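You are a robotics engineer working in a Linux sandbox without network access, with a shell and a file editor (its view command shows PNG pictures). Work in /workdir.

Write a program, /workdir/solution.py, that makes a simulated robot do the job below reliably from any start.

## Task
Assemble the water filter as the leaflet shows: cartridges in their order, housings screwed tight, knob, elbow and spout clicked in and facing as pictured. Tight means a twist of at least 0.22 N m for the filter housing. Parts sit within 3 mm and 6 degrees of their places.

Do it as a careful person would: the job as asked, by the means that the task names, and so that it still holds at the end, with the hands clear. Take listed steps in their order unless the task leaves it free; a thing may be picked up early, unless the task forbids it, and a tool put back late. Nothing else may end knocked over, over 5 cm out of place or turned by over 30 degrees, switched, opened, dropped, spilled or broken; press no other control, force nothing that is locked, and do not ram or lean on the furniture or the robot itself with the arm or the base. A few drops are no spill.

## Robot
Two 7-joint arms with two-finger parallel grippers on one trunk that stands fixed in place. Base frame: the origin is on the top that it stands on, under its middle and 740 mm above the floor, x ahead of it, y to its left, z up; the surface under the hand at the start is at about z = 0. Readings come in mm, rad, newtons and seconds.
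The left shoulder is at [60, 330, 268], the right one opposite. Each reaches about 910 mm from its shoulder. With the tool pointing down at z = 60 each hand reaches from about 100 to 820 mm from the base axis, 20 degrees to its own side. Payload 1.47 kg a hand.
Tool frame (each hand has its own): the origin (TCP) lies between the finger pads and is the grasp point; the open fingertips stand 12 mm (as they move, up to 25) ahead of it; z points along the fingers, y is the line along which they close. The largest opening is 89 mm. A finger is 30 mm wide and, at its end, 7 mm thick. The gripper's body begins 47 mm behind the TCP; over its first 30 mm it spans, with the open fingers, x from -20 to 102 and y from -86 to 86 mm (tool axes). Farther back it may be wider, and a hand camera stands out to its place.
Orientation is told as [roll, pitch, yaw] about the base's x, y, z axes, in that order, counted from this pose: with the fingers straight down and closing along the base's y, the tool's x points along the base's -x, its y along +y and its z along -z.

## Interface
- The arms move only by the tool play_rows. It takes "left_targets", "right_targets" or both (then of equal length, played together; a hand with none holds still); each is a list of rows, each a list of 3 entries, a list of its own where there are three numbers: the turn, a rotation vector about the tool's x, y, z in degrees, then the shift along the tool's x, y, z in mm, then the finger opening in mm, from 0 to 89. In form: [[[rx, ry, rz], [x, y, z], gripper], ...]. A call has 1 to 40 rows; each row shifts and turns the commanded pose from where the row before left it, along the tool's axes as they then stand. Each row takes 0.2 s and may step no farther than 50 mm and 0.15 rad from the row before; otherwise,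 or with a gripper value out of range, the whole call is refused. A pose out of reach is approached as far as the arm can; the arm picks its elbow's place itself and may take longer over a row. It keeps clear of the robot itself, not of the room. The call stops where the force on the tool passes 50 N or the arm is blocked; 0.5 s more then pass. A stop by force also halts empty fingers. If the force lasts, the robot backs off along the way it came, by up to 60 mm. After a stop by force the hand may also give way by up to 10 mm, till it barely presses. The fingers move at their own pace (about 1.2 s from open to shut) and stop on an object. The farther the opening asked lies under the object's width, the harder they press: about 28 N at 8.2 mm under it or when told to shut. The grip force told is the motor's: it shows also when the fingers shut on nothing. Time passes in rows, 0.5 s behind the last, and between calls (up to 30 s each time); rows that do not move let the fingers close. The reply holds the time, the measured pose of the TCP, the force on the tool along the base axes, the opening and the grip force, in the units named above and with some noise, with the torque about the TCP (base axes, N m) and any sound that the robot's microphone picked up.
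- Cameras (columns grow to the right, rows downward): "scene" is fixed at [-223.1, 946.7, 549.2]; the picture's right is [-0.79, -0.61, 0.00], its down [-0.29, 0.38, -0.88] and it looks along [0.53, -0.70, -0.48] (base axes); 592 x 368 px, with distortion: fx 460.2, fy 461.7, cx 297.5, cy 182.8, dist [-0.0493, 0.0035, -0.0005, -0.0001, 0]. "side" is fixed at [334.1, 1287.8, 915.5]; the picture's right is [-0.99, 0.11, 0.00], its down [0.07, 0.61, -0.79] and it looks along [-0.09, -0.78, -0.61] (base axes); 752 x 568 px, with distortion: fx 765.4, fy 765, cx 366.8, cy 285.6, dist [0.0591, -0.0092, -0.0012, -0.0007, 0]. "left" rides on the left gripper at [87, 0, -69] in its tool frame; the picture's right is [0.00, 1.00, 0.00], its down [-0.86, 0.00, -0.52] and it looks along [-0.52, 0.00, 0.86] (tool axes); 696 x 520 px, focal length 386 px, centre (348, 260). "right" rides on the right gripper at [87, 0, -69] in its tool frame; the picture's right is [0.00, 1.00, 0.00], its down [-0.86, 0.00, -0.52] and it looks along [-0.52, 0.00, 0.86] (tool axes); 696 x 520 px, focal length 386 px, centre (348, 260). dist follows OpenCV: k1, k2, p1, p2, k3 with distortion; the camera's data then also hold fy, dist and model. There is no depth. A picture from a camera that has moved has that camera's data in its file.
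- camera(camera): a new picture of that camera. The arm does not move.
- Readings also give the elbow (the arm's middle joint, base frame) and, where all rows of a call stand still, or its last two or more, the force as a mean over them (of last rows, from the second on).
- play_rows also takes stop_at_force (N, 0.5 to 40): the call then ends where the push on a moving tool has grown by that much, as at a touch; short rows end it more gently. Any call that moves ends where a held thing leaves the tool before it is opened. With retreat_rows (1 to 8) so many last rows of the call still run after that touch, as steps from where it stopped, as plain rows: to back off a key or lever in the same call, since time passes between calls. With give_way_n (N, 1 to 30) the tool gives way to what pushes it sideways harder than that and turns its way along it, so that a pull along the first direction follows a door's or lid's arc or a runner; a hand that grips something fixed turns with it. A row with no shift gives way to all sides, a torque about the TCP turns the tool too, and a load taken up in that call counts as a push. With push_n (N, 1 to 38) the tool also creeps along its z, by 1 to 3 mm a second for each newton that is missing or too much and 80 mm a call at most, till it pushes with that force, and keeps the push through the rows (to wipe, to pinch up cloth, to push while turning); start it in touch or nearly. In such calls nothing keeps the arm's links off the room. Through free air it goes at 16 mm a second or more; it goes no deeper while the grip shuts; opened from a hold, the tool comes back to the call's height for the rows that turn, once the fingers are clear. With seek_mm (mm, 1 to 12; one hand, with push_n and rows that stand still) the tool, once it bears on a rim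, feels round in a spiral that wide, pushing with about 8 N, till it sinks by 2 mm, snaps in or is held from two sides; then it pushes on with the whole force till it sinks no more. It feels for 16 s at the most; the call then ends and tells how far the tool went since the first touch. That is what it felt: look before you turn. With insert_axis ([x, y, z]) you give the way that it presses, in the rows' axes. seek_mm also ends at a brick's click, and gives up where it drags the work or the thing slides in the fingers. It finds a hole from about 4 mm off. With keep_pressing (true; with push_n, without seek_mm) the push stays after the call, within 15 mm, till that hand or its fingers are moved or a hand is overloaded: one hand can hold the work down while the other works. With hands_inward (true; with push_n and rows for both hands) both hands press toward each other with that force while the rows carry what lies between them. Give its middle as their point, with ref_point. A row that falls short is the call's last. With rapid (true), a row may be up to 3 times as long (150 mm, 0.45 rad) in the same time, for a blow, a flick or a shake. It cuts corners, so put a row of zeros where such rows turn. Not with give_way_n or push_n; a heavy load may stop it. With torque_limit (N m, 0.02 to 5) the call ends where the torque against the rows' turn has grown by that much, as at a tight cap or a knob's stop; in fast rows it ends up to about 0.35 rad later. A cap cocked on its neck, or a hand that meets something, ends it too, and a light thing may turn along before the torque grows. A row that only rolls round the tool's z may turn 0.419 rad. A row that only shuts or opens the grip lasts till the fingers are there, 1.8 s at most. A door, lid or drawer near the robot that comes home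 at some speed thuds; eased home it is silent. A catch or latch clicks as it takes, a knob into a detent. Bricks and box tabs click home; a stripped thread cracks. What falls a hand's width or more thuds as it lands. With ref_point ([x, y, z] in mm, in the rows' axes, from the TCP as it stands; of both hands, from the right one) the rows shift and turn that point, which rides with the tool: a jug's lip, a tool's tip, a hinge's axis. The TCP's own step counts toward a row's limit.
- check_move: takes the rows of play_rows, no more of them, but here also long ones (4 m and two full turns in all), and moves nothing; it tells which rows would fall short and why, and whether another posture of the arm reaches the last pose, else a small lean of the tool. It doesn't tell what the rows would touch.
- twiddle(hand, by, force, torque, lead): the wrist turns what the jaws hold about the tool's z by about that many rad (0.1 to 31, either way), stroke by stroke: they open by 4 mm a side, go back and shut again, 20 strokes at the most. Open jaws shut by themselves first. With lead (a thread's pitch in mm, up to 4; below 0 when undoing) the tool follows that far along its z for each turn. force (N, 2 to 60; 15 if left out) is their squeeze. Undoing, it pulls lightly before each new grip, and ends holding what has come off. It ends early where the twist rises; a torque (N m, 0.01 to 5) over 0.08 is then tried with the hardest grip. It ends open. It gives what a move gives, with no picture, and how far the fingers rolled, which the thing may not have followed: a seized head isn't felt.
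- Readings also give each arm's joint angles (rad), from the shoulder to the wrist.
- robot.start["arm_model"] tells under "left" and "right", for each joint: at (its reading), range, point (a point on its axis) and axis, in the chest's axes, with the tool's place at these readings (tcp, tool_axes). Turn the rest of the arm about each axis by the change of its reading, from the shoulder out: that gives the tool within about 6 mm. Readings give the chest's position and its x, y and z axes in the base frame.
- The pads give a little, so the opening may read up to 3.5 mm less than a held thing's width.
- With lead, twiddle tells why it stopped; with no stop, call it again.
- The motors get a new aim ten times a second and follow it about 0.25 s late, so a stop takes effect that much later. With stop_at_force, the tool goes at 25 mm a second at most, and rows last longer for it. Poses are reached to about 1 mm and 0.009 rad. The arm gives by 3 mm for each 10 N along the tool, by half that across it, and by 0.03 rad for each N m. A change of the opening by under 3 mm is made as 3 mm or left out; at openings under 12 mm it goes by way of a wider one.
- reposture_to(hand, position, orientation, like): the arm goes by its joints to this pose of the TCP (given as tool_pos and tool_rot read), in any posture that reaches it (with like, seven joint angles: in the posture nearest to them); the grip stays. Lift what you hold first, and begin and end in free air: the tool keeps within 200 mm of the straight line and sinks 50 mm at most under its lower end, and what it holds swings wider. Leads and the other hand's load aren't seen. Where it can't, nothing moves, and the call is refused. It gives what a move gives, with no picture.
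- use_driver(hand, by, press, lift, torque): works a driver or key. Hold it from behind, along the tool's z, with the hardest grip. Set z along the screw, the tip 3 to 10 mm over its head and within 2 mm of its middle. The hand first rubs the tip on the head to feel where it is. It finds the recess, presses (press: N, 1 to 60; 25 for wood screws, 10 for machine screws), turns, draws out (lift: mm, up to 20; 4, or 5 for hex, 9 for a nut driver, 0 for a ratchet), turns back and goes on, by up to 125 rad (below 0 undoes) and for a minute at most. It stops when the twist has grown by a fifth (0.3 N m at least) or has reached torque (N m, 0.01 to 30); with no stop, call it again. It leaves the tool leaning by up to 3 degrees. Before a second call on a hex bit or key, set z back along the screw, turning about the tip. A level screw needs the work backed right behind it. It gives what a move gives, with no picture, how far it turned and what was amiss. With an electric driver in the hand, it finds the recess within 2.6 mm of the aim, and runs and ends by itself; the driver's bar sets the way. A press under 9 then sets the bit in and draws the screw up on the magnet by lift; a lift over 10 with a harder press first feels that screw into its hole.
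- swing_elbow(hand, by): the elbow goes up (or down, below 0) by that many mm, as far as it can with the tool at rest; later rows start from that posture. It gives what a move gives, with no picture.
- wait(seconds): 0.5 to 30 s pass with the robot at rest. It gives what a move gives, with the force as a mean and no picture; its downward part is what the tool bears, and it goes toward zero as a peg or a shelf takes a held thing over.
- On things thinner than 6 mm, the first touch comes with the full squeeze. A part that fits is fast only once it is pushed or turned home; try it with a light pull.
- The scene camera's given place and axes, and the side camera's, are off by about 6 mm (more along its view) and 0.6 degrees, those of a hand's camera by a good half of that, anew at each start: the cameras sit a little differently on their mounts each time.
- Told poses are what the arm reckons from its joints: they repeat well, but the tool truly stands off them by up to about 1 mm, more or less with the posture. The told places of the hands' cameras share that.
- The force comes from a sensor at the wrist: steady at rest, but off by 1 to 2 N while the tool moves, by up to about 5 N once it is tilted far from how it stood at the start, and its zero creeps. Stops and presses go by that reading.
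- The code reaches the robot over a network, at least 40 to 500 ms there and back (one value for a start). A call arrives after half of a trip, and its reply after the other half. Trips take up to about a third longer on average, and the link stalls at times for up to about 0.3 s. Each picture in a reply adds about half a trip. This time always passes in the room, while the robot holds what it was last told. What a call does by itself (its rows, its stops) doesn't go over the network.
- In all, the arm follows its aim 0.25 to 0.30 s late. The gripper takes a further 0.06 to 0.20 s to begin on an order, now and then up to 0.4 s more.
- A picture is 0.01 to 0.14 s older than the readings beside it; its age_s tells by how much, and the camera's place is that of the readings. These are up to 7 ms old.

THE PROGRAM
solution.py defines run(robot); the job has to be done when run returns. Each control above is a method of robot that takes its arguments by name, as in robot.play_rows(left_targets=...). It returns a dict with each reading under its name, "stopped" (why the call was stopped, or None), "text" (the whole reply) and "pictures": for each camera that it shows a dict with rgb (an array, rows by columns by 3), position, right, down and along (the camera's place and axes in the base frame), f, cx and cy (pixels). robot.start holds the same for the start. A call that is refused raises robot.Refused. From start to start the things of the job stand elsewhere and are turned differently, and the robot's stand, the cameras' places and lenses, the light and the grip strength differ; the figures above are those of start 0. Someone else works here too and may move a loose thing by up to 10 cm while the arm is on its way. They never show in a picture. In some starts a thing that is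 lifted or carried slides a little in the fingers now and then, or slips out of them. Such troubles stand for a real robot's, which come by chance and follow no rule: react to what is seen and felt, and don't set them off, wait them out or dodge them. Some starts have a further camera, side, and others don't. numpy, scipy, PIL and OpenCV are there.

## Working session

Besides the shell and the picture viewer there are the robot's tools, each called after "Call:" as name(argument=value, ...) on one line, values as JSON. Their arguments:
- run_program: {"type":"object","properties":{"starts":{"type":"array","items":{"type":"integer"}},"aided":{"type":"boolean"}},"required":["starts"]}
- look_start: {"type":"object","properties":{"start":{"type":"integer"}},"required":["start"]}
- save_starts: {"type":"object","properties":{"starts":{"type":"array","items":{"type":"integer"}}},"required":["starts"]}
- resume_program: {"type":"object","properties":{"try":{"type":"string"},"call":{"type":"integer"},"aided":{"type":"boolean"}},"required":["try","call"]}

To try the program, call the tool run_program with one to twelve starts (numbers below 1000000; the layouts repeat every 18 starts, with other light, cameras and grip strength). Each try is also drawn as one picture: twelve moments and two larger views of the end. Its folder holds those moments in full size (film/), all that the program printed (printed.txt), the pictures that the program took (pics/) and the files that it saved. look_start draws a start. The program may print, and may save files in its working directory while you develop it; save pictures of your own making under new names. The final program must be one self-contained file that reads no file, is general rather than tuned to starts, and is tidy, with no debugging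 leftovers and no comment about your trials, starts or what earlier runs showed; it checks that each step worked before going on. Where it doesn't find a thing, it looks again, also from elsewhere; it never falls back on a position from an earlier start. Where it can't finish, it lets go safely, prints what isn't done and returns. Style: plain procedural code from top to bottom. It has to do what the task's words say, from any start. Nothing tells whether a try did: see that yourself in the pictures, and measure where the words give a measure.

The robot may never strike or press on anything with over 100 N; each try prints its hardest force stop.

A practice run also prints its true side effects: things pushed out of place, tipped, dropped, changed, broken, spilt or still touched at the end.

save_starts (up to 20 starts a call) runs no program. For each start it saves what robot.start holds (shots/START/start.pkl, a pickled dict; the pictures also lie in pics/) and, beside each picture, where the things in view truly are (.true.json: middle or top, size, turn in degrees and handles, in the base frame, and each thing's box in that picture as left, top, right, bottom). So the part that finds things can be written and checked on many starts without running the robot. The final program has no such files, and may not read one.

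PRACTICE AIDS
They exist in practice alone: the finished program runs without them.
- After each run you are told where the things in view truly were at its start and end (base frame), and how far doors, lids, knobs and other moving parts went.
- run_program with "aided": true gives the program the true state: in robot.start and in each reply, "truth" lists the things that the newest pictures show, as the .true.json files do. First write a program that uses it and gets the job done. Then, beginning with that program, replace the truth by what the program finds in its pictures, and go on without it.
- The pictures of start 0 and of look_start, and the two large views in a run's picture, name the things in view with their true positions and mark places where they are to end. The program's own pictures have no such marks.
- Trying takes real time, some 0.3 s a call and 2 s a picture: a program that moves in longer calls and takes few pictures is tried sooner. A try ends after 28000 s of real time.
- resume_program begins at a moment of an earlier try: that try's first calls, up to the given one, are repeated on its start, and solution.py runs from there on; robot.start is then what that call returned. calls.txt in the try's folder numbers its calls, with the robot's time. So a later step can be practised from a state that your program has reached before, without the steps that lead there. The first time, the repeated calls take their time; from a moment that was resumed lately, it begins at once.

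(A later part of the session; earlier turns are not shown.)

```bash
cd /workdir; ls; ls src dev tools runs; wc -l src/*; cat src/a_head.py src/b_arm.py
```

```text
dev
pics
runs
shots
solution.py
src
start0
tools
view
dev:
e1.py
e10.py
e2.py
e3.py
e4.py
e5.py
e6.py
e7.py
e8.py
e9.py
kin0.py
lib0.py
lib1.py

runs:
002_start0
003_start0
004_start0
005_start0
006_start0
007_start0
008_start0
008_start1
008_start18
008_start2
009_start0
010_start0
010_start18
010_start36
010_start54
011_start0
011_start18
011_start36

src:
a_head.py
b_arm.py
c_move.py

tools:
arm.py
arm2.py
common.py
fitbase.py
gam.py
last.sh
leaf.py
pl.sh
rect.py
sheet.py
t1.py
t2.py
t3.py
t4.py
t5.py
   57 src/a_head.py
  239 src/b_arm.py
  175 src/c_move.py
  471 total
"""Assembles the water filter as its leaflet shows. Lengths are in mm, angles in degrees (joints in rad)."""
import cv2
import numpy as np
from scipy import ndimage
from scipy.spatial.transform import Rotation

cv2.setNumThreads(1)
HANDS = ("left", "right")
X, Y, Z = np.eye(3)
bot = {}      # the robot, its last readings, the commanded poses, the cameras' mounts, what each hand holds
world = {}    # the base, the parts and everything else that has been seen on the table


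class Trouble(Exception):
    """A step did not work out and has to be begun again from a fresh look."""


# ---------------------------------------------------------------- poses

def pose(turn=None, place=(0, 0, 0)):
    T = np.eye(4)
    T[:3, :3] = np.eye(3) if turn is None else turn
    T[:3, 3] = place
    return T


def spin(axis, degrees):
    return Rotation.from_rotvec(np.radians(degrees) * np.asarray(axis, float)).as_matrix()


def inverse(T):
    return pose(T[:3, :3].T, -T[:3, :3].T @ T[:3, 3])


def apply(T, points):
    return np.asarray(points, float) @ T[:3, :3].T + T[:3, 3]


def shifted(T, by):
    return pose(T[:3, :3], T[:3, 3] + by)


def unit(v):
    return v / np.maximum(np.linalg.norm(v, axis=-1, keepdims=True), 1e-9)


def heading(v):
    return np.degrees(np.arctan2(v[1], v[0]))


FINGERS_DOWN = np.diag([-1.0, 1, -1])


def tool_turn(yaw, pitch=0):
    return spin(Z, yaw) @ spin(Y, pitch) @ FINGERS_DOWN


# ---------------------------------------------------------------- the arms

UPPER_ARM, FOREARM, WRIST = np.array([[52.5, 0, 293], [-77.5, 0, 342.5], [-76, 0, 246.7]])
TOOL_FLIP = np.diag([-1.0, -1, 1])
JOINT_SIGN = {"left": np.array([-1, 1, -1, 1, -1, 1, -1.0]), "right": np.ones(7)}
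SIDE = {"left": 1, "right": -1}
JOINT_LOW = np.array([-3.054, -2.024, -3.054, -0.052, -3.054, -1.658, -3.054])
JOINT_HIGH = np.array([3.054, 2.059, 3.054, 3.159, 3.054, 3.106, 3.054])
PARKED = np.array([-1.2, -0.7, 0, 1.3, 0, 1.9, 1.2])
# Balls that cover the left arm's links (link, x, y, z, radius); the right arm is its mirror image.
LINK_BALLS = np.array([
    [0, 0, 0, -220, 47], [0, 0, 0, -165, 47], [0, 0, 0, -110, 47], [0, 0, 0, -55, 47], [0, 0, 0, 0, 52],
    [0, 0, -45, 0, 52], [1, 0, -90, 0, 50], [1, 0, -90, 55, 48], [1, 0, -90, 110, 50], [1, 0, -45, 110, 50],
    [1, 0, 0, 110, 52], [1, 0, 0, 165, 47], [2, 0, 0, 215, 48], [2, 25, -20, 255, 48], [2, 52, -20, 293, 48],
    [2, 52, 25, 293, 48], [3, 0, 75, 0, 46], [3, -38, 70, 45, 46], [3, -77, 50, 90, 46], [3, -77, 0, 90, 48],
    [3, -77, 0, 140, 45], [4, 0, 0, -155, 45], [4, 0, 25, -115, 42], [4, 0, 60, -80, 40], [4, 0, 62, -40, 40],
    [4, 0, 58, 0, 44], [5, 0, -10, 0, 48], [5, -38, 0, -5, 46], [5, -76, 0, -10, 48], [5, -76, 0, 40, 45]], float)
LINK_OF_BALL = LINK_BALLS[:, 0].astype(int)
# Balls that cover the gripper's body and its camera (x, y, z, radius in the tool frame).
BODY_BALLS = np.array([
    [0, 0, -165, 42], [0, 42, -165, 16], [0, -42, -165, 16], [0, 16, -132, 40], [0, -16, -132, 40],
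    [0, 22, -100, 34], [0, -22, -100, 34], [0, 31, -68, 24], [0, 0, -68, 24], [0, -31, -68, 24],
    [-40, 0, -108, 26], [87, 0, -78, 24], [58, 0, -98, 14]], float)


def fingertip(gap):
    """How far the fingertips stand ahead of the tool's origin."""
    return float(np.interp(gap, [0, 8, 17, 30, 40, 52, 70, 89], [24.6, 25.3, 25.4, 25.1, 24.4, 22.9, 19, 12.3]))


def hand_balls(gap):
    """The gripper at this opening as balls in the tool frame, a small safety margin included."""
    pad = [[x, y, 2, 2] for x in (-15, -7.5, 0, 7.5, 15) for y in (0, 6.5)]
    pad += [[x, y, back, 2.5] for back in (11, 25, 40) for x, y in ((-15, 3), (15, 3), (-8, 13), (8, 13), (0, 0))]
    links = [[x, y, back, 15] for x in (-6, 6) for y, back in ((8, 50), (24, 60), (38, 73))]
    one = np.array(pad + links) * [1, 1, -1, 1] + [0, gap / 2, fingertip(gap), 0]
    return np.vstack([BODY_BALLS + [0, 0, 0, 4], one, one * [1, -1, 1, 1]])


def axis_turns(angle, about):
    i, j = ((0, 1), (2, 0))[about == "y"]
    M = np.zeros(np.shape(angle) + (3, 3))
    M[..., 3 - i - j, 3 - i - j] = 1
    M[..., i, i] = M[..., j, j] = np.cos(angle)
    M[..., j, i] = np.sin(angle)
    M[..., i, j] = -np.sin(angle)
    return M


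def link_frames(hand, q):
    """Axes and origins of the six links and the tool, for each row of joint angles."""
    q = np.atleast_2d(q) * JOINT_SIGN[hand]
    turns = [axis_turns(q[:, 0], "z")]
    for k in range(1, 7):
        turns.append(turns[-1] @ axis_turns(q[:, k], "zy"[k % 2]))
    shoulder = np.broadcast_to(bot["shoulder"][hand], (len(q), 3))
    elbow = shoulder + turns[2] @ UPPER_ARM
    wrist = elbow + turns[3] @ FOREARM
    origins = [shoulder, shoulder, shoulder, elbow, wrist, wrist, wrist + turns[5] @ WRIST]
    return np.stack(turns[:6] + [turns[6] @ TOOL_FLIP], 1), np.stack(origins, 1)


def tool_at(hand, q):
    turns, origins = link_frames(hand, q)
    return pose(turns[0, 6], origins[0, 6])


def arm_balls(hand, q, tool_balls):
    """Centres (posture, ball, xyz) and radii of the balls round the links and then those that ride on the tool."""
    turns, origins = link_frames(hand, q)
    local = LINK_BALLS[:, 1:4] * [1, SIDE[hand], 1]
    links = origins[:, LINK_OF_BALL] + np.einsum("nbij,bj->nbi", turns[:, LINK_OF_BALL], local)
    tool = origins[:, 6:] + tool_balls[:, :3] @ turns[:, 6].transpose(0, 2, 1)
    return np.concatenate([links, tool], 1), np.r_[LINK_BALLS[:, 4], tool_balls[:, 3]]


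def postures(hand, T):
    """Joint angles that reach this tool pose, in closed form for a sweep of the last joint."""
    q7 = np.radians(np.arange(-165, 166, 5.0))
    R6 = T[:3, :3] @ TOOL_FLIP @ axis_turns(-q7, "z")
    span = T[:3, 3] - R6 @ WRIST - bot["shoulder"][hand]
    a, b = np.linalg.norm(UPPER_ARM), np.linalg.norm(FOREARM)
    bend = ((span ** 2).sum(1) - a * a - b * b) / (2 * a * b)
    q4 = np.arctan2(*UPPER_ARM[::2]) - np.arctan2(*FOREARM[::2]) + np.arccos(np.clip(bend, -1, 1))
    in4 = axis_turns(-q4, "y") @ UPPER_ARM + FOREARM
    in6 = np.einsum("nji,nj->ni", R6, span)
    rest = in4[:, 0] ** 2 - in6[:, 1] ** 2
    found = []
    for wrist_side in (1, -1):
        x = wrist_side * np.sqrt(np.maximum(rest, 0))
        q6 = np.arctan2(x, in4[:, 2]) - np.arctan2(in6[:, 0], in6[:, 2])
        q5 = np.arctan2(0, in4[:, 0]) - np.arctan2(in6[:, 1], x)
        M = R6 @ axis_turns(-q6, "y") @ axis_turns(-q5, "z") @ axis_turns(-q4, "y")
        for s in (1, -1):
            q = np.c_[np.arctan2(s * M[:, 1, 2], s * M[:, 0, 2]), s * np.arccos(np.clip(M[:, 2, 2], -1, 1)),
                      np.arctan2(s * M[:, 2, 1], -s * M[:, 2, 0]), q4, q5, q6, q7]
            q = ((q + np.pi) % (2 * np.pi) - np.pi) * JOINT_SIGN[hand]
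            found.append(q[(abs(bend) < 0.985) & (rest > 0) & (joint_room(q) > 0.06)])
    return np.vstack(found)


def joint_room(q):
    return np.minimum(q - JOINT_LOW, JOINT_HIGH - q).min(-1)


def follow(hand, q, goal):
    """Where the joints go when rows lead the tool straight to the goal, and for which postures that works."""
    q = np.array(np.atleast_2d(q))
    fine = np.ones(len(q), bool)
    for share in (1 / 3, 1 / 2, 1, 1, 1):
        turns, origins = link_frames(hand, q)
        axes = np.stack([turns[:, k, :, 2 - k % 2] for k in range(7)], 1) * JOINT_SIGN[hand][:, None]
        J = np.concatenate([np.cross(axes, origins[:, 6:] - origins), 200 * axes], 2).transpose(0, 2, 1)
        twist = Rotation.from_matrix(goal[:3, :3] @ turns[:, 6].transpose(0, 2, 1)).as_rotvec()
        error = np.c_[goal[:3, 3] - origins[:, 6], 200 * twist]
        pull = np.linalg.solve(J @ J.transpose(0, 2, 1) + 25 * np.eye(6), share * error[..., None])
        step = (J.transpose(0, 2, 1) @ pull)[..., 0]
        q += step
        fine &= (joint_room(q) > 0.04) & (abs(step).max(1) < 0.6)
    return q, fine & (abs(error).max(1) < 1)


# ---------------------------------------------------------------- solids and free space

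def rod(a, b, radius, paint=None):
    """A cylinder from a to b, as (pose, half sizes, is round, colour)."""
    a, b = np.array(a, float), np.array(b, float)
    z = unit(b - a)
    x = unit(np.cross(Y if abs(z[1]) < 0.9 else X, z))
    return pose(np.c_[x, np.cross(z, x), z], (a + b) / 2), np.array([radius, radius, np.linalg.norm(b - a) / 2]), True, paint


def post(bottom, top, radius, paint=None, at=(0, 0)):
    return rod([*at, bottom], [*at, top], radius, paint)


def block(low, high, paint=None):
    low, high = np.array(low, float), np.array(high, float)
    return pose(None, (low + high) / 2), (high - low) / 2, False, paint


def placed(solids, T):
    return [(T @ own, half, is_round, paint) for own, half, is_round, paint in solids]


def distance_to(points, solids, limit=60.0):
    """Signed distance from each point to the nearest solid, up to the limit."""
    nearest = np.full(len(points), limit)
    low, high = points.min(0) - limit, points.max(0) + limit
    for T, half, is_round, _ in solids:
        extent = abs(T[:3, :3]) @ half
        if (T[:3, 3] + extent < low).any() or (T[:3, 3] - extent > high).any():
            continue
        local = abs((points - T[:3, 3]) @ T[:3, :3])
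        over = np.c_[np.hypot(local[:, 0], local[:, 1]), local[:, 2]] - half[1:] if is_round else local - half
        gap = np.sqrt((np.maximum(over, 0) ** 2).sum(1)) + np.minimum(over.max(1), 0)
        np.minimum(nearest, gap, out=nearest)
    return nearest


def stand_solids():
    """The robot's mast and the feet of its arms."""
    solids = [post(0, 48, 54), post(0, 85, 30), block([-115, -30, 80], [84, 30, 104]),
              rod([-20, 0, 100], [-180, 0, 1000], 30)]
    for x, y, _ in bot["shoulder"].values():
        solids += [post(0, 14, 64, at=(x, y)), block([x - 90, y - 30, 0], [x, y + 30, 65])]
    return solids


def room_gap(centres, radii, without=None):
    """For each set of balls, its least distance to the table and to all that stands on it, bar one part."""
    points = centres.reshape(-1, 3)
    solids = world["fixed"] + [s for part in world["parts"] if part is not without for s in solids_of(part)]
    gap = np.minimum(distance_to(points, solids, 90.0), clutter_distance(points))
    return (gap.reshape(centres.shape[:-1]) - radii).min(-1)


def clutter_distance(points):
    cells = (points - [*MAP_CORNER, 0]) / FIELD_CELL - 0.5
    gap = ndimage.map_coordinates(world["field"], cells.T, order=1, mode="nearest")
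    return gap + np.maximum(0, points[:, 2] - FIELD_CELL * world["field"].shape[2])


def ball_gap(centres, radii, others, other_radii):
    square = (centres ** 2).sum(-1)[..., None] + (others ** 2).sum(-1)[..., None, :] - 2 * centres @ np.swapaxes(others, -1, -2)
    return (np.sqrt(np.maximum(square, 0)) - radii[:, None] - other_radii).min((-1, -2))


def other_hand(hand):
    return HANDS[1 - HANDS.index(hand)]


def arm_gap(hand, q, tool_balls, other_q, without=None):
    """Spare room of the arm in each posture: from itself, from the other arm and, for its links, from the room."""
    centres, radii = arm_balls(hand, q, tool_balls)
    link = np.r_[LINK_OF_BALL, np.full(len(tool_balls), 6)]
    others, other_radii = arm_balls(other_hand(hand), other_q, hand_balls(89)[::2])
    gap = ball_gap(centres[:, link > 0], radii[link > 0], others[0], other_radii) - 15
    for far, near, margin in ((link == 6, link <= 2, 10), ((link == 4) | (link == 5), link <= 1, 6),
                              (link == 6, (link == 3) | (np.arange(len(link)) == 21), 0), (link == 3, link == 0, 0)):
        gap = np.minimum(gap, ball_gap(centres[:, far], radii[far], centres[:, near], radii[near]) - margin)
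    moving = (link >= 2) & (link <= 5)
    floor = (centres[:, moving, 2] - radii[moving]).min(1)
    return np.minimum(gap, np.minimum(room_gap(centres[:, moving], radii[moving], without), floor) - 15)


def tool_gap(poses, tool_balls, without=None):
    return room_gap(np.array([apply(T, tool_balls[:, :3]) for T in poses]), tool_balls[:, 3], without).min()


def parked(hand):
    return PARKED * [-SIDE[hand], 1, 1, 1, 1, 1, SIDE[hand]] * JOINT_SIGN[hand]


def reach(hand, way, tool_balls, without=None):
    """The best posture from which rows can lead the tool through these poses, as (cost, joints), or None."""
    between = [pose(b[:3, :3], (a[:3, 3] + b[:3, 3]) / 2) for a, b in zip(way, way[1:])]
    spare = tool_gap(way + between, tool_balls, without)
    lowest = min((apply(T, tool_balls[:, :3])[:, 2] - tool_balls[:, 3]).min() for T in way)
    q = postures(hand, way[0]) if spare > 0 and lowest > -1 else []
    if not len(q):
        return None
    turns, origins = link_frames(hand, q)
    awkward = (0.6 * q[:, 2] ** 2 + 0.3 * q[:, 4] ** 2 + 0.2 * q[:, 0] ** 2 + 6 * np.maximum(0, 0.35 - joint_room(q))
               + 2 * np.maximum(0, 0.35 - abs(q[:, 5])) + np.maximum(0, 420 - origins[:, 3, 2]) / 150)
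    cost = awkward + 0.05 * ((q - joints(hand)) ** 2).sum(1)
    gap = arm_gap(hand, q, tool_balls[:len(BODY_BALLS)], parked(other_hand(hand)), without)
    best = [k for k in np.argsort(cost + np.maximum(0, 25 - gap) / 10) if gap[k] > 0][:10]
    if not best:
        return None
    q, cost, gap, now = q[best], cost[best], gap[best], q[best]
    for T in way[1:]:
        now, fine = follow(hand, now, T)
        gap = np.minimum(gap, arm_gap(hand, now, tool_balls, parked(other_hand(hand)), without))
        cost = np.where(fine & (gap > 0), cost + 3 * np.maximum(0, 0.25 - joint_room(now)), np.inf)
    cost = cost + np.maximum(0, 25 - gap) / 10 + np.maximum(0, 14 - spare) / 5
    return (cost.min(), q[cost.argmin()]) if np.isfinite(cost.min()) else None
```

```bash
cd /workdir; cat src/c_move.py; cat tools/common.py; cat tools/fitbase.py; cat dev/lib1.py
```

```text
# ---------------------------------------------------------------- moving

def joints(hand):
    return np.array(bot["reading"][hand + "_joint angles"])


def tool_pose(hand):
    reading = bot["reading"]
    return pose(Rotation.from_euler("xyz", reading[hand + "_tool_rot"]).as_matrix() @ FINGERS_DOWN,
                reading[hand + "_tool_pos"])


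def opening(hand):
    return bot["reading"][hand + "_finger_gap"]


def heard(*sounds):
    return any(sound in line for line in bot["reading"]["text"].split("\n") if line.startswith("heard") for sound in sounds)


def play(hand, rows, **options):
    """Plays (turn, shift) rows at the present opening. Tells whether they ran to their end."""
    rows = [[[float(v) for v in turn], [float(v) for v in shift], float(bot["grip"][hand])] for turn, shift in rows]
    for first in range(0, len(rows), 40):
        bot["reading"] = bot["robot"].play_rows(**{hand + "_targets": rows[first:first + 40]}, **options)
        if bot["reading"]["stopped"] or "out of reach" in bot["reading"]["text"]:
            return False
    return True


def still(count=1):
    return [(np.zeros(3), np.zeros(3))] * count


def straight_rows(start, goal, step):
    turn = Rotation.from_matrix(start[:3, :3].T @ goal[:3, :3]).as_rotvec()
    shift = start[:3, :3].T @ (goal[:3, 3] - start[:3, 3])
    count = int(max(1, np.ceil(np.linalg.norm(shift) / step), np.ceil(np.linalg.norm(turn) / 0.12)))
    return [(np.degrees(turn / count), Rotation.from_rotvec(-turn * k / count).apply(shift / count)) for k in range(count)]


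def move(hand, goal, step=30, touch=None):
    """Moves straight to the goal. With touch (N), ends at that push and tells whether it came."""
    start = bot["aim"][hand]
    rows = straight_rows(start, goal, step)
    if play(hand, rows, stop_at_force=touch) if touch else play(hand, rows + still()):
        bot["aim"][hand] = goal
        return False
    reason = bot["reading"]["stopped"] or "out of reach"
    bot["aim"][hand] = tool_pose(hand)
    if not touch or "as much as was asked" not in reason:
        raise Trouble(f"the {hand} hand was stopped: {reason}")
    along = unit(goal[:3, 3] - start[:3, 3])
    bot["aim"][hand] = shifted(pose(goal[:3, :3], start[:3, 3]), along * (along @ (tool_pose(hand) - start)[:3, 3]))
    return True


def nudge(hand, by, step=30, touch=None):
    return move(hand, shifted(bot["aim"][hand], by), step, touch)


def set_grip(hand, gap):
    if gap != bot["grip"][hand]:
        bot["grip"][hand] = gap
        play(hand, still())


def riding_balls(hand):
    """The gripper and what it holds."""
    balls = hand_balls(opening(hand))
    part = bot["held"][hand]
    return balls if part is None else np.vstack([balls, load_balls(part["kind"], part["in_hand"])])


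def posture_gap(hand, q, balls):
    centres, radii = arm_balls(hand, q, balls)
    centres, radii = centres[:, len(LINK_BALLS):], radii[len(LINK_BALLS):]
    low = (centres[..., 2] - radii).min(1)
    room = np.minimum(room_gap(centres, radii, bot["held"][hand]) - 10, low - CRUISE_HEIGHT)
    return np.minimum(arm_gap(hand, q, balls, joints(other_hand(hand)), bot["held"][hand]), room)


def swing_is_clear(hand, a, b, balls):
    """Whether the joints can go straight from a to b, never tighter than they stand at either end."""
    share = np.linspace(0, 1, 3 + int(abs(b - a).max() / 0.07))[:, None]
    gap = posture_gap(hand, a + share * (b - a), balls)
    return (gap > np.minimum(10, gap[0] + share[:, 0] * (gap[-1] - gap[0]) - 3)).all()


def routes(hand, goal_q):
    """Yields clear ways to a posture, each a list of postures: straight, raised, or by way of others."""
    start, balls = joints(hand), riding_balls(hand)

    def raised(q, height):
        higher, fine = follow(hand, q, shifted(tool_at(hand, q), height * Z))
        return [higher[0]] if fine[0] and swing_is_clear(hand, q, higher[0], balls) else []

    def clear(stops):
        return all(swing_is_clear(hand, a, b, balls) for a, b in zip(stops, stops[1:]))

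    if clear([start, goal_q]):
        yield [goal_q]
    for height in (60, 150):
        up, down = raised(start, height), raised(goal_q, height)
        for vias in ([up] if up else []) + ([down] if down else []) + ([up + down] if up and down else []):
            if clear((vias[:1] if vias[0] is (up or [None])[0] else [start] + vias[:1]) + vias[1:]
                     + ([] if vias[-1] is (down or [None])[0] else [goal_q])):
                yield vias + [goal_q]
    chance = np.random.default_rng(0)
    ends = [[q] + raised(q, 100) for q in (start, goal_q)]
    tries = (start + goal_q) / 2 + chance.normal(size=(400, 7)) * np.linspace(0.2, 1.0, 400)[:, None]
    tries = tries[joint_room(tries) > 0.1]
    tries = tries[posture_gap(hand, tries, balls) > 15]
    tries = tries[link_frames(hand, tries)[1][:, 4:, 0].min(1) > -200][:40]
    leaving = [q for q in tries if clear([ends[0][-1], q])]
    arriving = [q for q in tries if clear([q, ends[1][-1]])]
    pairs = [(abs(a - start).max() + abs(a - b).max() + abs(b - goal_q).max(), i, j)
             for i, a in enumerate(leaving) for j, b in enumerate(arriving)]
    for _, i, j in sorted(pairs)[:40]:
        vias = [leaving[i]] if (leaving[i] == arriving[j]).all() else [leaving[i], arriving[j]]
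        if clear(vias):
            yield ends[0][1:] + vias + ends[1][::-1]


def swing(hand, q, goal=None):
    """Goes straight by the joints to this posture, in halves where the tool strays far from a line."""
    start = joints(hand)
    places = link_frames(hand, np.linspace(start, q, 9))[1][:, 6]
    stray = np.linalg.norm(places - np.linspace(places[0], places[-1], 9), axis=1).max()
    if stray > 170 or places[:, 2].min() < min(places[0, 2], places[-1, 2]) - 40:
        swing(hand, (start + q) / 2)
        return swing(hand, q, goal)
    goal = tool_at(hand, q) if goal is None else goal
    angles = Rotation.from_matrix(goal[:3, :3] @ FINGERS_DOWN).as_euler("xyz")
    bot["reading"] = bot["robot"].reposture_to(hand=hand, position=goal[:3, 3].tolist(), orientation=angles.tolist(),
                                               like=q.tolist())
    bot["aim"][hand] = goal
    if bot["reading"]["stopped"]:
        bot["aim"][hand] = tool_pose(hand)
        raise Trouble(f"the {hand} arm was stopped: {bot['reading']['stopped']}")


def travel(hand, q, goal=None):
    """Brings the arm to a posture by a clear way. Tells whether it got there."""
    for attempt in range(3):
        start = joints(hand)
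        for count, route in enumerate(routes(hand, q)):
            try:
                for via in route[:-1]:
                    swing(hand, via)
                swing(hand, q, goal)
                return True
            except bot["robot"].Refused:
                if count == 3:
                    return False
                if abs(joints(hand) - start).max() > 0.02:
                    break
        else:
            return False
    return False


def park(hand):
    if abs(joints(hand) - parked(hand)).max() > 0.15:
        return travel(hand, parked(hand))
    return True


def bring(hand, q, goal):
    """Parks the other arm and brings this one to the goal."""
    if not park(other_hand(hand)) and not (park(hand) and park(other_hand(hand))):
        raise Trouble("the arms are in each other's way")
    return travel(hand, q, goal)


import numpy as np, cv2, json, glob, os
from scipy.spatial.transform import Rotation as Rot
from scipy.optimize import least_squares
from scipy import ndimage
np.set_printoptions(precision=2, suppress=True, linewidth=170)
R0=np.diag([-1.,1,-1])
def load(f):
    f=f[:-4] if f.endswith('.png') else f
    j=json.load(open(f+'.json'))
    d={k:np.array(v) if isinstance(v,list) else v for k,v in j.items()}
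    d['rgb']=cv2.imread(f+'.png')[:,:,::-1].copy(); d['name']=f
    A=np.c_[d['right'],d['down'],d['along']]; U,_,Vt=np.linalg.svd(A); d['A']=U@Vt
    return d
def campose(d,cal):
    return d['position']+d['A']@cal[:3], d['A']@Rot.from_rotvec(np.radians(cal[3:6])).as_matrix()
def proj(d,cal,P):
    c,A=campose(d,cal); q=(np.asarray(P)-c)@A
    return np.stack([d['f']*q[...,0]/q[...,2]+d['cx']-.5,d['f']*q[...,1]/q[...,2]+d['cy']-.5],-1)
def back(d,cal,uv,z):
    c,A=campose(d,cal); uv=np.asarray(uv,float)
    r=np.stack([(uv[...,0]+.5-d['cx'])/d['f'],(uv[...,1]+.5-d['cy'])/d['f'],np.ones(uv.shape[:-1])],-1)@A.T
    return c+r*((z-c[2])/r[...,2])[...,None]
def gam(i,g=0.65): return (255*(i/255.)**g).astype(np.uint8)
import sys; sys.path.insert(0,'tools')
from common import *
L=[load(f) for f in sorted(glob.glob('runs/003_start0/cal?.png'))+['runs/003_start0/sock0','runs/003_start0/sock1']]
Rr=[load(f) for f in sorted(glob.glob('runs/003_start0/car?.png'))]
pics=[(d,0) for d in L]+[(d,1) for d in Rr]
for d,_ in pics:
    g=np.log(d['rgb'].astype(np.float32).mean(2)+8); d['g']=cv2.GaussianBlur(g,(0,0),0.7)
    d['dark']=cv2.dilate((cv2.GaussianBlur(d['rgb'].max(2),(0,0),2)<42).astype(np.uint8),np.ones((9,9)))
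names=['n1','n2','n3','drip','inlet','spout','knob']
G=np.array([[22.5,100.5,45,21.5,18.5],[22.5,18,45,21.5,18.5],[22.5,-64.5,45,21.5,18.5],[-25,-138.5,36,26.5,23.5],[-28,151.5,46,9.5,4.2],[39.5,-138.5,46,10.5,6.5],[-37.5,-23.5,35,11,0]],float)
th=np.linspace(0,2*np.pi,48,endpoint=False); U=np.c_[np.cos(th),np.sin(th),0*th]
def unpack(x): return x[:12].reshape(2,6), x[12:].reshape(-1,5)
def curves(g):
    P=[];N=[];pol=[];idx=[]
    for i,(a,b,z,ro,ri) in enumerate(g):
        c=np.array([245+a,195+b,z])
        for r,s in ((ro,-1),(ri,1)):
            if i==6 and s==1: continue
            P.append(c+r*U); N.append(U); pol.append(np.full(len(U),s)); idx.append(np.full(len(U),i*2+(s>0)))
    return np.vstack(P),np.vstack(N),np.concatenate(pol),np.concatenate(idx)
def measure(d,cal,P,N,pol,w):
    uv=proj(d,cal,P); T=np.c_[-N[:,1],N[:,0],0*N[:,0]]
    t=proj(d,cal,P+.1*T)-uv; n=np.c_[t[:,1],-t[:,0]]; n/=np.linalg.norm(n,axis=1)[:,None]
    n*=np.sign(((proj(d,cal,P+.1*N)-uv)*n).sum(1))[:,None]
    s=np.arange(-w-1,w+1.01,.25); Q=uv[:,None]+s[None,:,None]*n[:,None]
    v=ndimage.map_coordinates(d['g'],[Q[...,1],Q[...,0]],order=3,mode='nearest')
    gr=np.gradient(v,axis=1)*4*pol[:,None]
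    sc=gr*np.exp(-.5*(s/w)**2); k=np.argmax(sc[:,1:-1],1)+1
    i=np.arange(len(k))
    for _ in range(4):
        k=np.clip(k+np.where(gr[i,k+1]>gr[i,k],1,np.where(gr[i,k-1]>gr[i,k],-1,0)),1,len(s)-2)
    a,b,c=gr[i,k-1],gr[i,k],gr[i,k+1]
    off=s[k]+.25*np.clip(.5*(a-c)/np.minimum(a-2*b+c,-1e-9),-1,1)
    ui=np.clip(uv.round().astype(int),0,[695,519])
    ok=(b>0.012)&(abs(off)<w)&(uv>4).all(1)&(uv<[691,515]).all(1)&(d['dark'][ui[:,1],ui[:,0]]==0)
    return ok,uv+off[:,None]*n,n,np.clip(b/0.05,0,1)
x=np.r_[np.zeros(12),G.ravel()]
def pershift(d,cal,g):
    P,N,pol,idx=curves(g); uv=proj(d,cal,P); T=np.c_[-N[:,1],N[:,0],0*N[:,0]]
    n=proj(d,cal,P+.1*N)-uv; n/=np.linalg.norm(n,axis=1)[:,None]
    gy,gx=np.gradient(d['g']); best=None
    for du in range(-12,13):
        for dv in range(-12,13):
            q=np.clip((uv+[du,dv]).round().astype(int),0,[695,519])
            s=np.clip((gx[q[:,1],q[:,0]]*n[:,0]+gy[q[:,1],q[:,0]]*n[:,1])*pol,-.05,.05).sum()
            if best is None or s>best[0]: best=(s,du,dv)
    return best[1:]
for it,w in enumerate([3,3,2.5,2,2,1.5,1.5]):
    cal,g=unpack(x); P,N,pol,idx=curves(g); M=[]
    for d,h in pics:
        c=cal[h].copy()
        if it==0:
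            du,dv=pershift(d,c,g); c[3]+=np.degrees(dv/386); c[4]-=np.degrees(du/386)
        M.append(measure(d,c,P,N,pol,w))
    def res(x):
        cal,g=unpack(x); P=curves(g)[0]
        return np.concatenate([(((proj(d,cal[h],P)-m[1])*m[2]).sum(1)*m[3])[m[0]] for (d,h),m in zip(pics,M)]+[(x[12:]-G.ravel())*0.01])
    r=least_squares(res,x,loss='cauchy',f_scale=0.5,max_nfev=15); x=r.x
    print(it,np.median(abs(r.fun)))
cal,g=unpack(x); print(cal)
for n,a in zip(names,g): print(n,a)
P,N,pol,idx=curves(g)
for (d,h),m in zip(pics,M):
    e=((proj(d,cal[h],P)-m[1])*m[2]).sum(1); ok=m[0]&(abs(e)<1.5)
    sh=np.linalg.lstsq(m[2][ok],e[ok],rcond=None)[0]
    print(d['name'][-8:],ok.sum(),sh,np.std(e[ok]-m[2][ok]@sh).round(2))
np.save('view/cal0.npy',cal)
ims=[]
for (d,h) in [pics[i] for i in (0,9,10,13)]:
    im=cv2.resize(gam(d['rgb'])[:,:,::-1],None,fx=1.4,fy=1.4,interpolation=cv2.INTER_CUBIC)
    for q in (proj(d,cal[h],P)+.5)*1.4-.5: cv2.circle(im,tuple((q*16).astype(int).tolist()),8,(0,0,255),-1,cv2.LINE_AA,4)
    ims.append(im)
cv2.imwrite('view/a.png',np.vstack([np.hstack(ims[:2]),np.hstack(ims[2:])]))
import numpy as np, cv2, time, pickle, json
from scipy.spatial.transform import Rotation as Rot
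np.set_printoptions(precision=1, suppress=True, linewidth=170)
R0=np.diag([-1.,1,-1]); Z=np.array([0,0,1.])
def rpy2R(rpy): return Rot.from_euler('xyz',rpy).as_matrix()@R0
def ori(yaw=0,pitch=0,roll=0): return rpy2R(np.radians([roll,pitch,yaw]))
def tip(g): return float(np.interp(g,[0,8,17,30,40,52,70,89],[24.6,25.3,25.4,25.1,24.4,22.9,19,12.3]))
S={}
def init(robot):
    S['robot']=robot; S['r']=robot.wait(seconds=.5)
    S['gap']={h:min(89,S['r'][h+'_finger_gap']) for h in ('left','right')}
    S['cmd']={h:pose(h) for h in ('left','right')}
def pose(h):
    r=S['r']; return np.array(r[h+'_tool_pos'],float), rpy2R(r[h+'_tool_rot'])
def rows_to(p,R,p1,R1,g,step=45,turn=0.14):
    rv=Rot.from_matrix(R.T@R1).as_rotvec()
    n=int(max(1,np.ceil(np.linalg.norm(p1-p)/step),np.ceil(np.linalg.norm(rv)/turn)))
    return [[np.degrees(rv/n).tolist(),((R@Rot.from_rotvec(rv*k/n).as_matrix()).T@(p1-p)/n).tolist(),float(g)] for k in range(n)]
def show(tag,h):
    r=S['r']
    print(f"{tag:9s} t={r['time_s']:.0f} p={r[h+'_tool_pos']} rot={np.degrees(r[h+'_tool_rot'])} F={r[h+'_ft_force']} T={r[h+'_wrist_torque']} gap={r[h+'_finger_gap']} gf={r[h+'_gripper_force']}")
    extra=[l for l in r['text'].split('\n') if not l.startswith(('left_','right_','chest','time_s','left joints allow','right joints allow'))]
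    if extra: print('      ',[e.split('; the commanded')[0] for e in extra])
def still(h,n=1): return [[[0,0,0],[0,0,0],S['gap'][h]]]*n
def play(h,rows,**kw):
    for i in range(0,len(rows),40):
        S['r']=S['robot'].play_rows(**{h+'_targets':rows[i:i+40]},**kw)
        if S['r']['stopped']: break
    if S['r']['stopped'] or 'push_n' in kw or 'give_way_n' in kw or 'out of reach' in S['r']['text']: S['cmd'][h]=pose(h)
def near(h,p,R=None,step=45,tag='at',**kw):
    q,Q=S['cmd'][h]; p=np.array(p,float)
    if R is None: R=Q
    S['cmd'][h]=(p,R)
    play(h,rows_to(q,Q,p,R,S['gap'][h],step)+([] if kw else still(h)),**kw)
    if tag or 'reach' in S['r']['text'] or S['r']['stopped']: show(tag or '',h)
def exact(h,p,R=None,step=45):
    p=np.array(p,float); near(h,p,R,step,tag=None); R=S['cmd'][h][1]
    for k in range(3):
        q,Q=pose(h); e=p-q
        if np.linalg.norm(e[:2])<0.3 and abs(e[2])<0.4: break
        c,C=S['cmd'][h]; near(h,c+e,C,tag=None)
    show(f'exact{k}',h)
def rel(h,d,step=45,**kw): near(h,S['cmd'][h][0]+d,None,step,**kw)
def hop(h,p,R,z=200):
    q,Q=S['cmd'][h]
    if q[2]<z-5: near(h,[q[0],q[1],z],tag=None)
    near(h,[p[0],p[1],max(z,p[2])],R,tag=None)
    if p[2]<z: near(h,p,R,tag=None)
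def grip(h,g):
    S['gap'][h]=g; play(h,still(h,1)); show(f'grip {g}',h)
def pic(h,name,what=None,at=None):
    r=S['robot'].camera(camera=h); p=r['pictures'][h]
    cv2.imwrite(name+'.png',p['rgb'][:,:,::-1])
    json.dump({k:(np.asarray(v).tolist()) for k,v in p.items() if k!='rgb'},open(name+'.json','w'))
    if h in('left','right'): json.dump({k:S['r'][k] for k in (h+'_tool_pos',h+'_tool_rot',h+'_joint angles',h+'_finger_gap')},open(name+'.pose','w'))
    if what:
        at=pose(h)[0] if at is None else np.array(at)
        T=[t for t in r.get('truth',[]) if what in t['name']]
        if T:
            t=min(T,key=lambda t:np.linalg.norm(np.array(t['centre'])-at)); print('      TRUTH',name,t['name'],t['centre'],'size',t['size'],'yaw',t['yaw'],'tilt',t['tilt'],t['foot_top_z'])
    return r
def wait(h,s=0.6,tag='wait'):
    S['r']=S['robot'].wait(seconds=s); show(tag,h)
def repose(h,p,R,like=None):
    kw={} if like is None else {'like':list(like)}
    S['r']=S['robot'].reposture_to(hand=h,position=list(map(float,p)),orientation=Rot.from_matrix(R@R0).as_euler('xyz').tolist(),**kw); S['cmd'][h]=(np.array(p,float),R); show('repose',h); print('      ',S['r'][h+'_joint angles'])
NECK=[np.array([265.55,294.64,0]),np.array([265.33,212.75,0]),np.array([265.11,130.85,0])]
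def guide(h,p,R=None,lead=12,n=3):
    p=np.array(p,float); near(h,p+[0,0,lead+8],R,tag=None); near(h,p+[0,0,lead],step=4,tag=None); log=[]
    for k in range(n):
        q=pose(h)[0]; t=p+[0,0,lead*(1-k/n)]; e=t-q; log.append(e.round(1).tolist())
        near(h,S['cmd'][h][0]+e*[1,1,1 if k==0 else 0]+[0,0,-lead/n],step=4,tag=None)
    print('guide',log,(p-pose(h)[0]).round(1))
def find(name,at):
    T=[t for t in S['robot'].start['truth'] if name in t['name']]
    return min(T,key=lambda t:np.linalg.norm(np.array(t['centre'][:2])-at[:2]))
```

View /workdir/start0/pics/000_side.png

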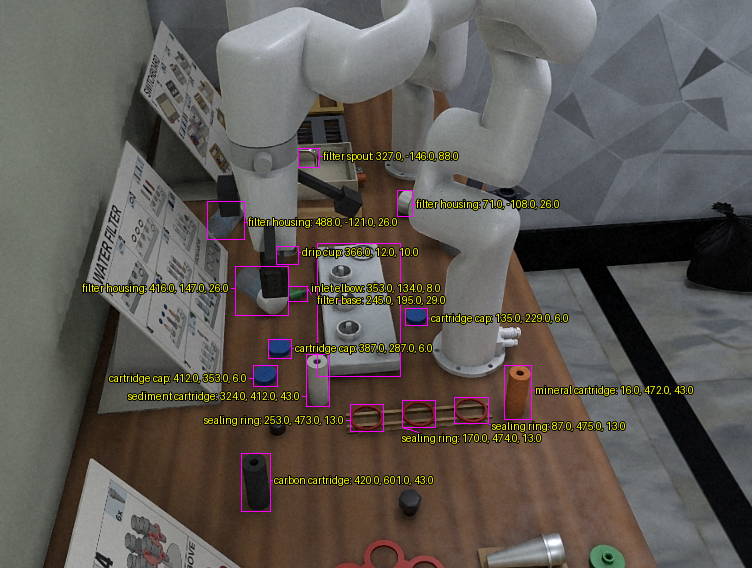

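```bash
cd /workdir; ls view | head -50; ls shots/0 shots/0/pics; cat shots/0/pics/000_left.true.json | head -c 2500; echo; cat shots/0/pics/000_left.json; ls runs/002_start0 runs/002_start0/pics | head -80
```

```text
a.png
b.png
c.png
cal0.npy
shots/0:
pics
start.pkl

shots/0/pics:
000_left.json
000_left.png
000_left.true.json
000_right.json
000_right.png
000_right.true.json
000_scene.json
000_scene.png
000_scene.true.json
000_side.json
000_side.png
000_side.true.json
{"time_s": 0.0, "things": [{"name": "filter base", "centre": [245.0, 195.0, 29.0], "size": [345.0, 122.0, 58.0], "yaw": -90.0, "tilt": 0, "foot_top_z": [0.0, 58.0], "box": [0, 0, 184, 60]}, {"name": "sealing ring", "centre": [87.0, 475.0, 13.0], "size": [52.0, 52.0, 4.0], "yaw": 89.0, "tilt": 0, "foot_top_z": [11.0, 16.0]}, {"name": "sediment cartridge", "centre": [324.0, 412.0, 43.0], "size": [32.0, 30.0, 85.0], "yaw": 39.0, "tilt": 0, "foot_top_z": [0.0, 85.0], "box": [191, 60, 252, 110]}, {"name": "cartridge cap", "centre": [412.0, 353.0, 6.0], "size": [39.0, 39.0, 11.0], "yaw": 79.0, "tilt": 0, "foot_top_z": [0.0, 11.0], "box": [174, 146, 213, 184]}, {"name": "sealing ring", "centre": [170.0, 474.0, 13.0], "size": [52.0, 52.0, 4.0], "yaw": 89.0, "tilt": 0, "foot_top_z": [11.0, 16.0]}, {"name": "carbon cartridge", "centre": [420.0, 601.0, 43.0], "size": [32.0, 30.0, 85.0], "yaw": -13.0, "tilt": 0, "foot_top_z": [0.0, 85.0], "box": [401, 156, 446, 214]}, {"name": "cartridge cap", "centre": [135.0, 229.0, 6.0], "size": [39.0, 39.0, 11.0], "yaw": -2.0, "tilt": 0, "foot_top_z": [0.0, 11.0]}, {"name": "sealing ring", "centre": [253.0, 473.0, 13.0], "size": [52.0, 52.0, 4.0], "yaw": 89.0, "tilt": 0, "foot_top_z": [11.0, 16.0], "box": [261, 0, 318, 26]}, {"name": "mineral cartridge", "centre": [16.0, 472.0,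 43.0], "size": [32.0, 30.0, 85.0], "yaw": 65.0, "tilt": 0, "foot_top_z": [0.0, 85.0]}, {"name": "cartridge cap", "centre": [387.0, 287.0, 6.0], "size": [39.0, 39.0, 11.0], "yaw": -178.0, "tilt": 0, "foot_top_z": [0.0, 11.0], "box": [106, 123, 149, 162]}, {"name": "drip cup", "centre": [366.0, 12.0, 10.0], "size": [44.0, 44.0, 20.0], "yaw": 165.0, "tilt": 0, "foot_top_z": [0.0, 20.0]}, {"name": "filter housing", "centre": [416.0, 147.0, 26.0], "size": [51.0, 51.0, 100.0], "yaw": 124.0, "tilt": 90, "foot_top_z": [0.0, 51.0], "box": [0, 129, 48, 211]}, {"name": "filter housing", "centre": [488.0, -121.0, 26.0], "size": [51.0, 51.0, 100.0], "yaw": -112.0, "tilt": 90, "foot_top_z": [0.0, 51.0]}, {"name": "filter housing", "centre": [71.0, -108.0, 26.0], "size": [51.0, 51.0, 100.0], "yaw": -42.0, "tilt": 90, "foot_top_z": [0.0, 51.0]}, {"name": "filter spout", "centre": [327.0, -146.0, 88.0], "size": [21.0, 81.0, 155.0], "yaw": -94.0, "tilt": 0, "foot_top_z": [10.0, 165.0]}, {"name": "inlet elbow", "centre": [353.0, 134.0, 8.0], "size": [34.0, 17.0, 40.0], "yaw": 112.0, "tilt": 90, "foot_top_z": [-1.0, 17.0]}]}
{"position": [283.4, 523.0, 428.1], "right": [0.0023, 1.0, 0.0004], "down": [0.8551, -0.0022, 0.5185], "along": [0.5185, -0.0009, -0.8551], "f": 385.8, "cx": 348.0, "cy": 260.0, "age_s": 0.041}runs/002_start0:
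a0.json
a0.png
base0.json
base0.png
base1.json
base1.png
base2.json
base2.png
calls.txt
film
film.png
leaf0.json
leaf0.png
leaf1.json
leaf1.png
leaf2.json
leaf2.png
leaf3.json
leaf3.png
leaf4.json
leaf4.png
pics
printed.txt
solution.py

runs/002_start0/pics:
000_left.json
000_left.png
000_right.json
000_right.png
000_scene.json
000_scene.png
000_side.json
000_side.png
002_right.json
002_right.png
006_left.json
006_left.png
008_left.json
008_left.png
010_left.json
010_left.png
013_left.json
013_left.png
015_left.json
015_left.png
019_left.json
019_left.png
022_left.json
022_left.png
026_left.json
026_left.png
```

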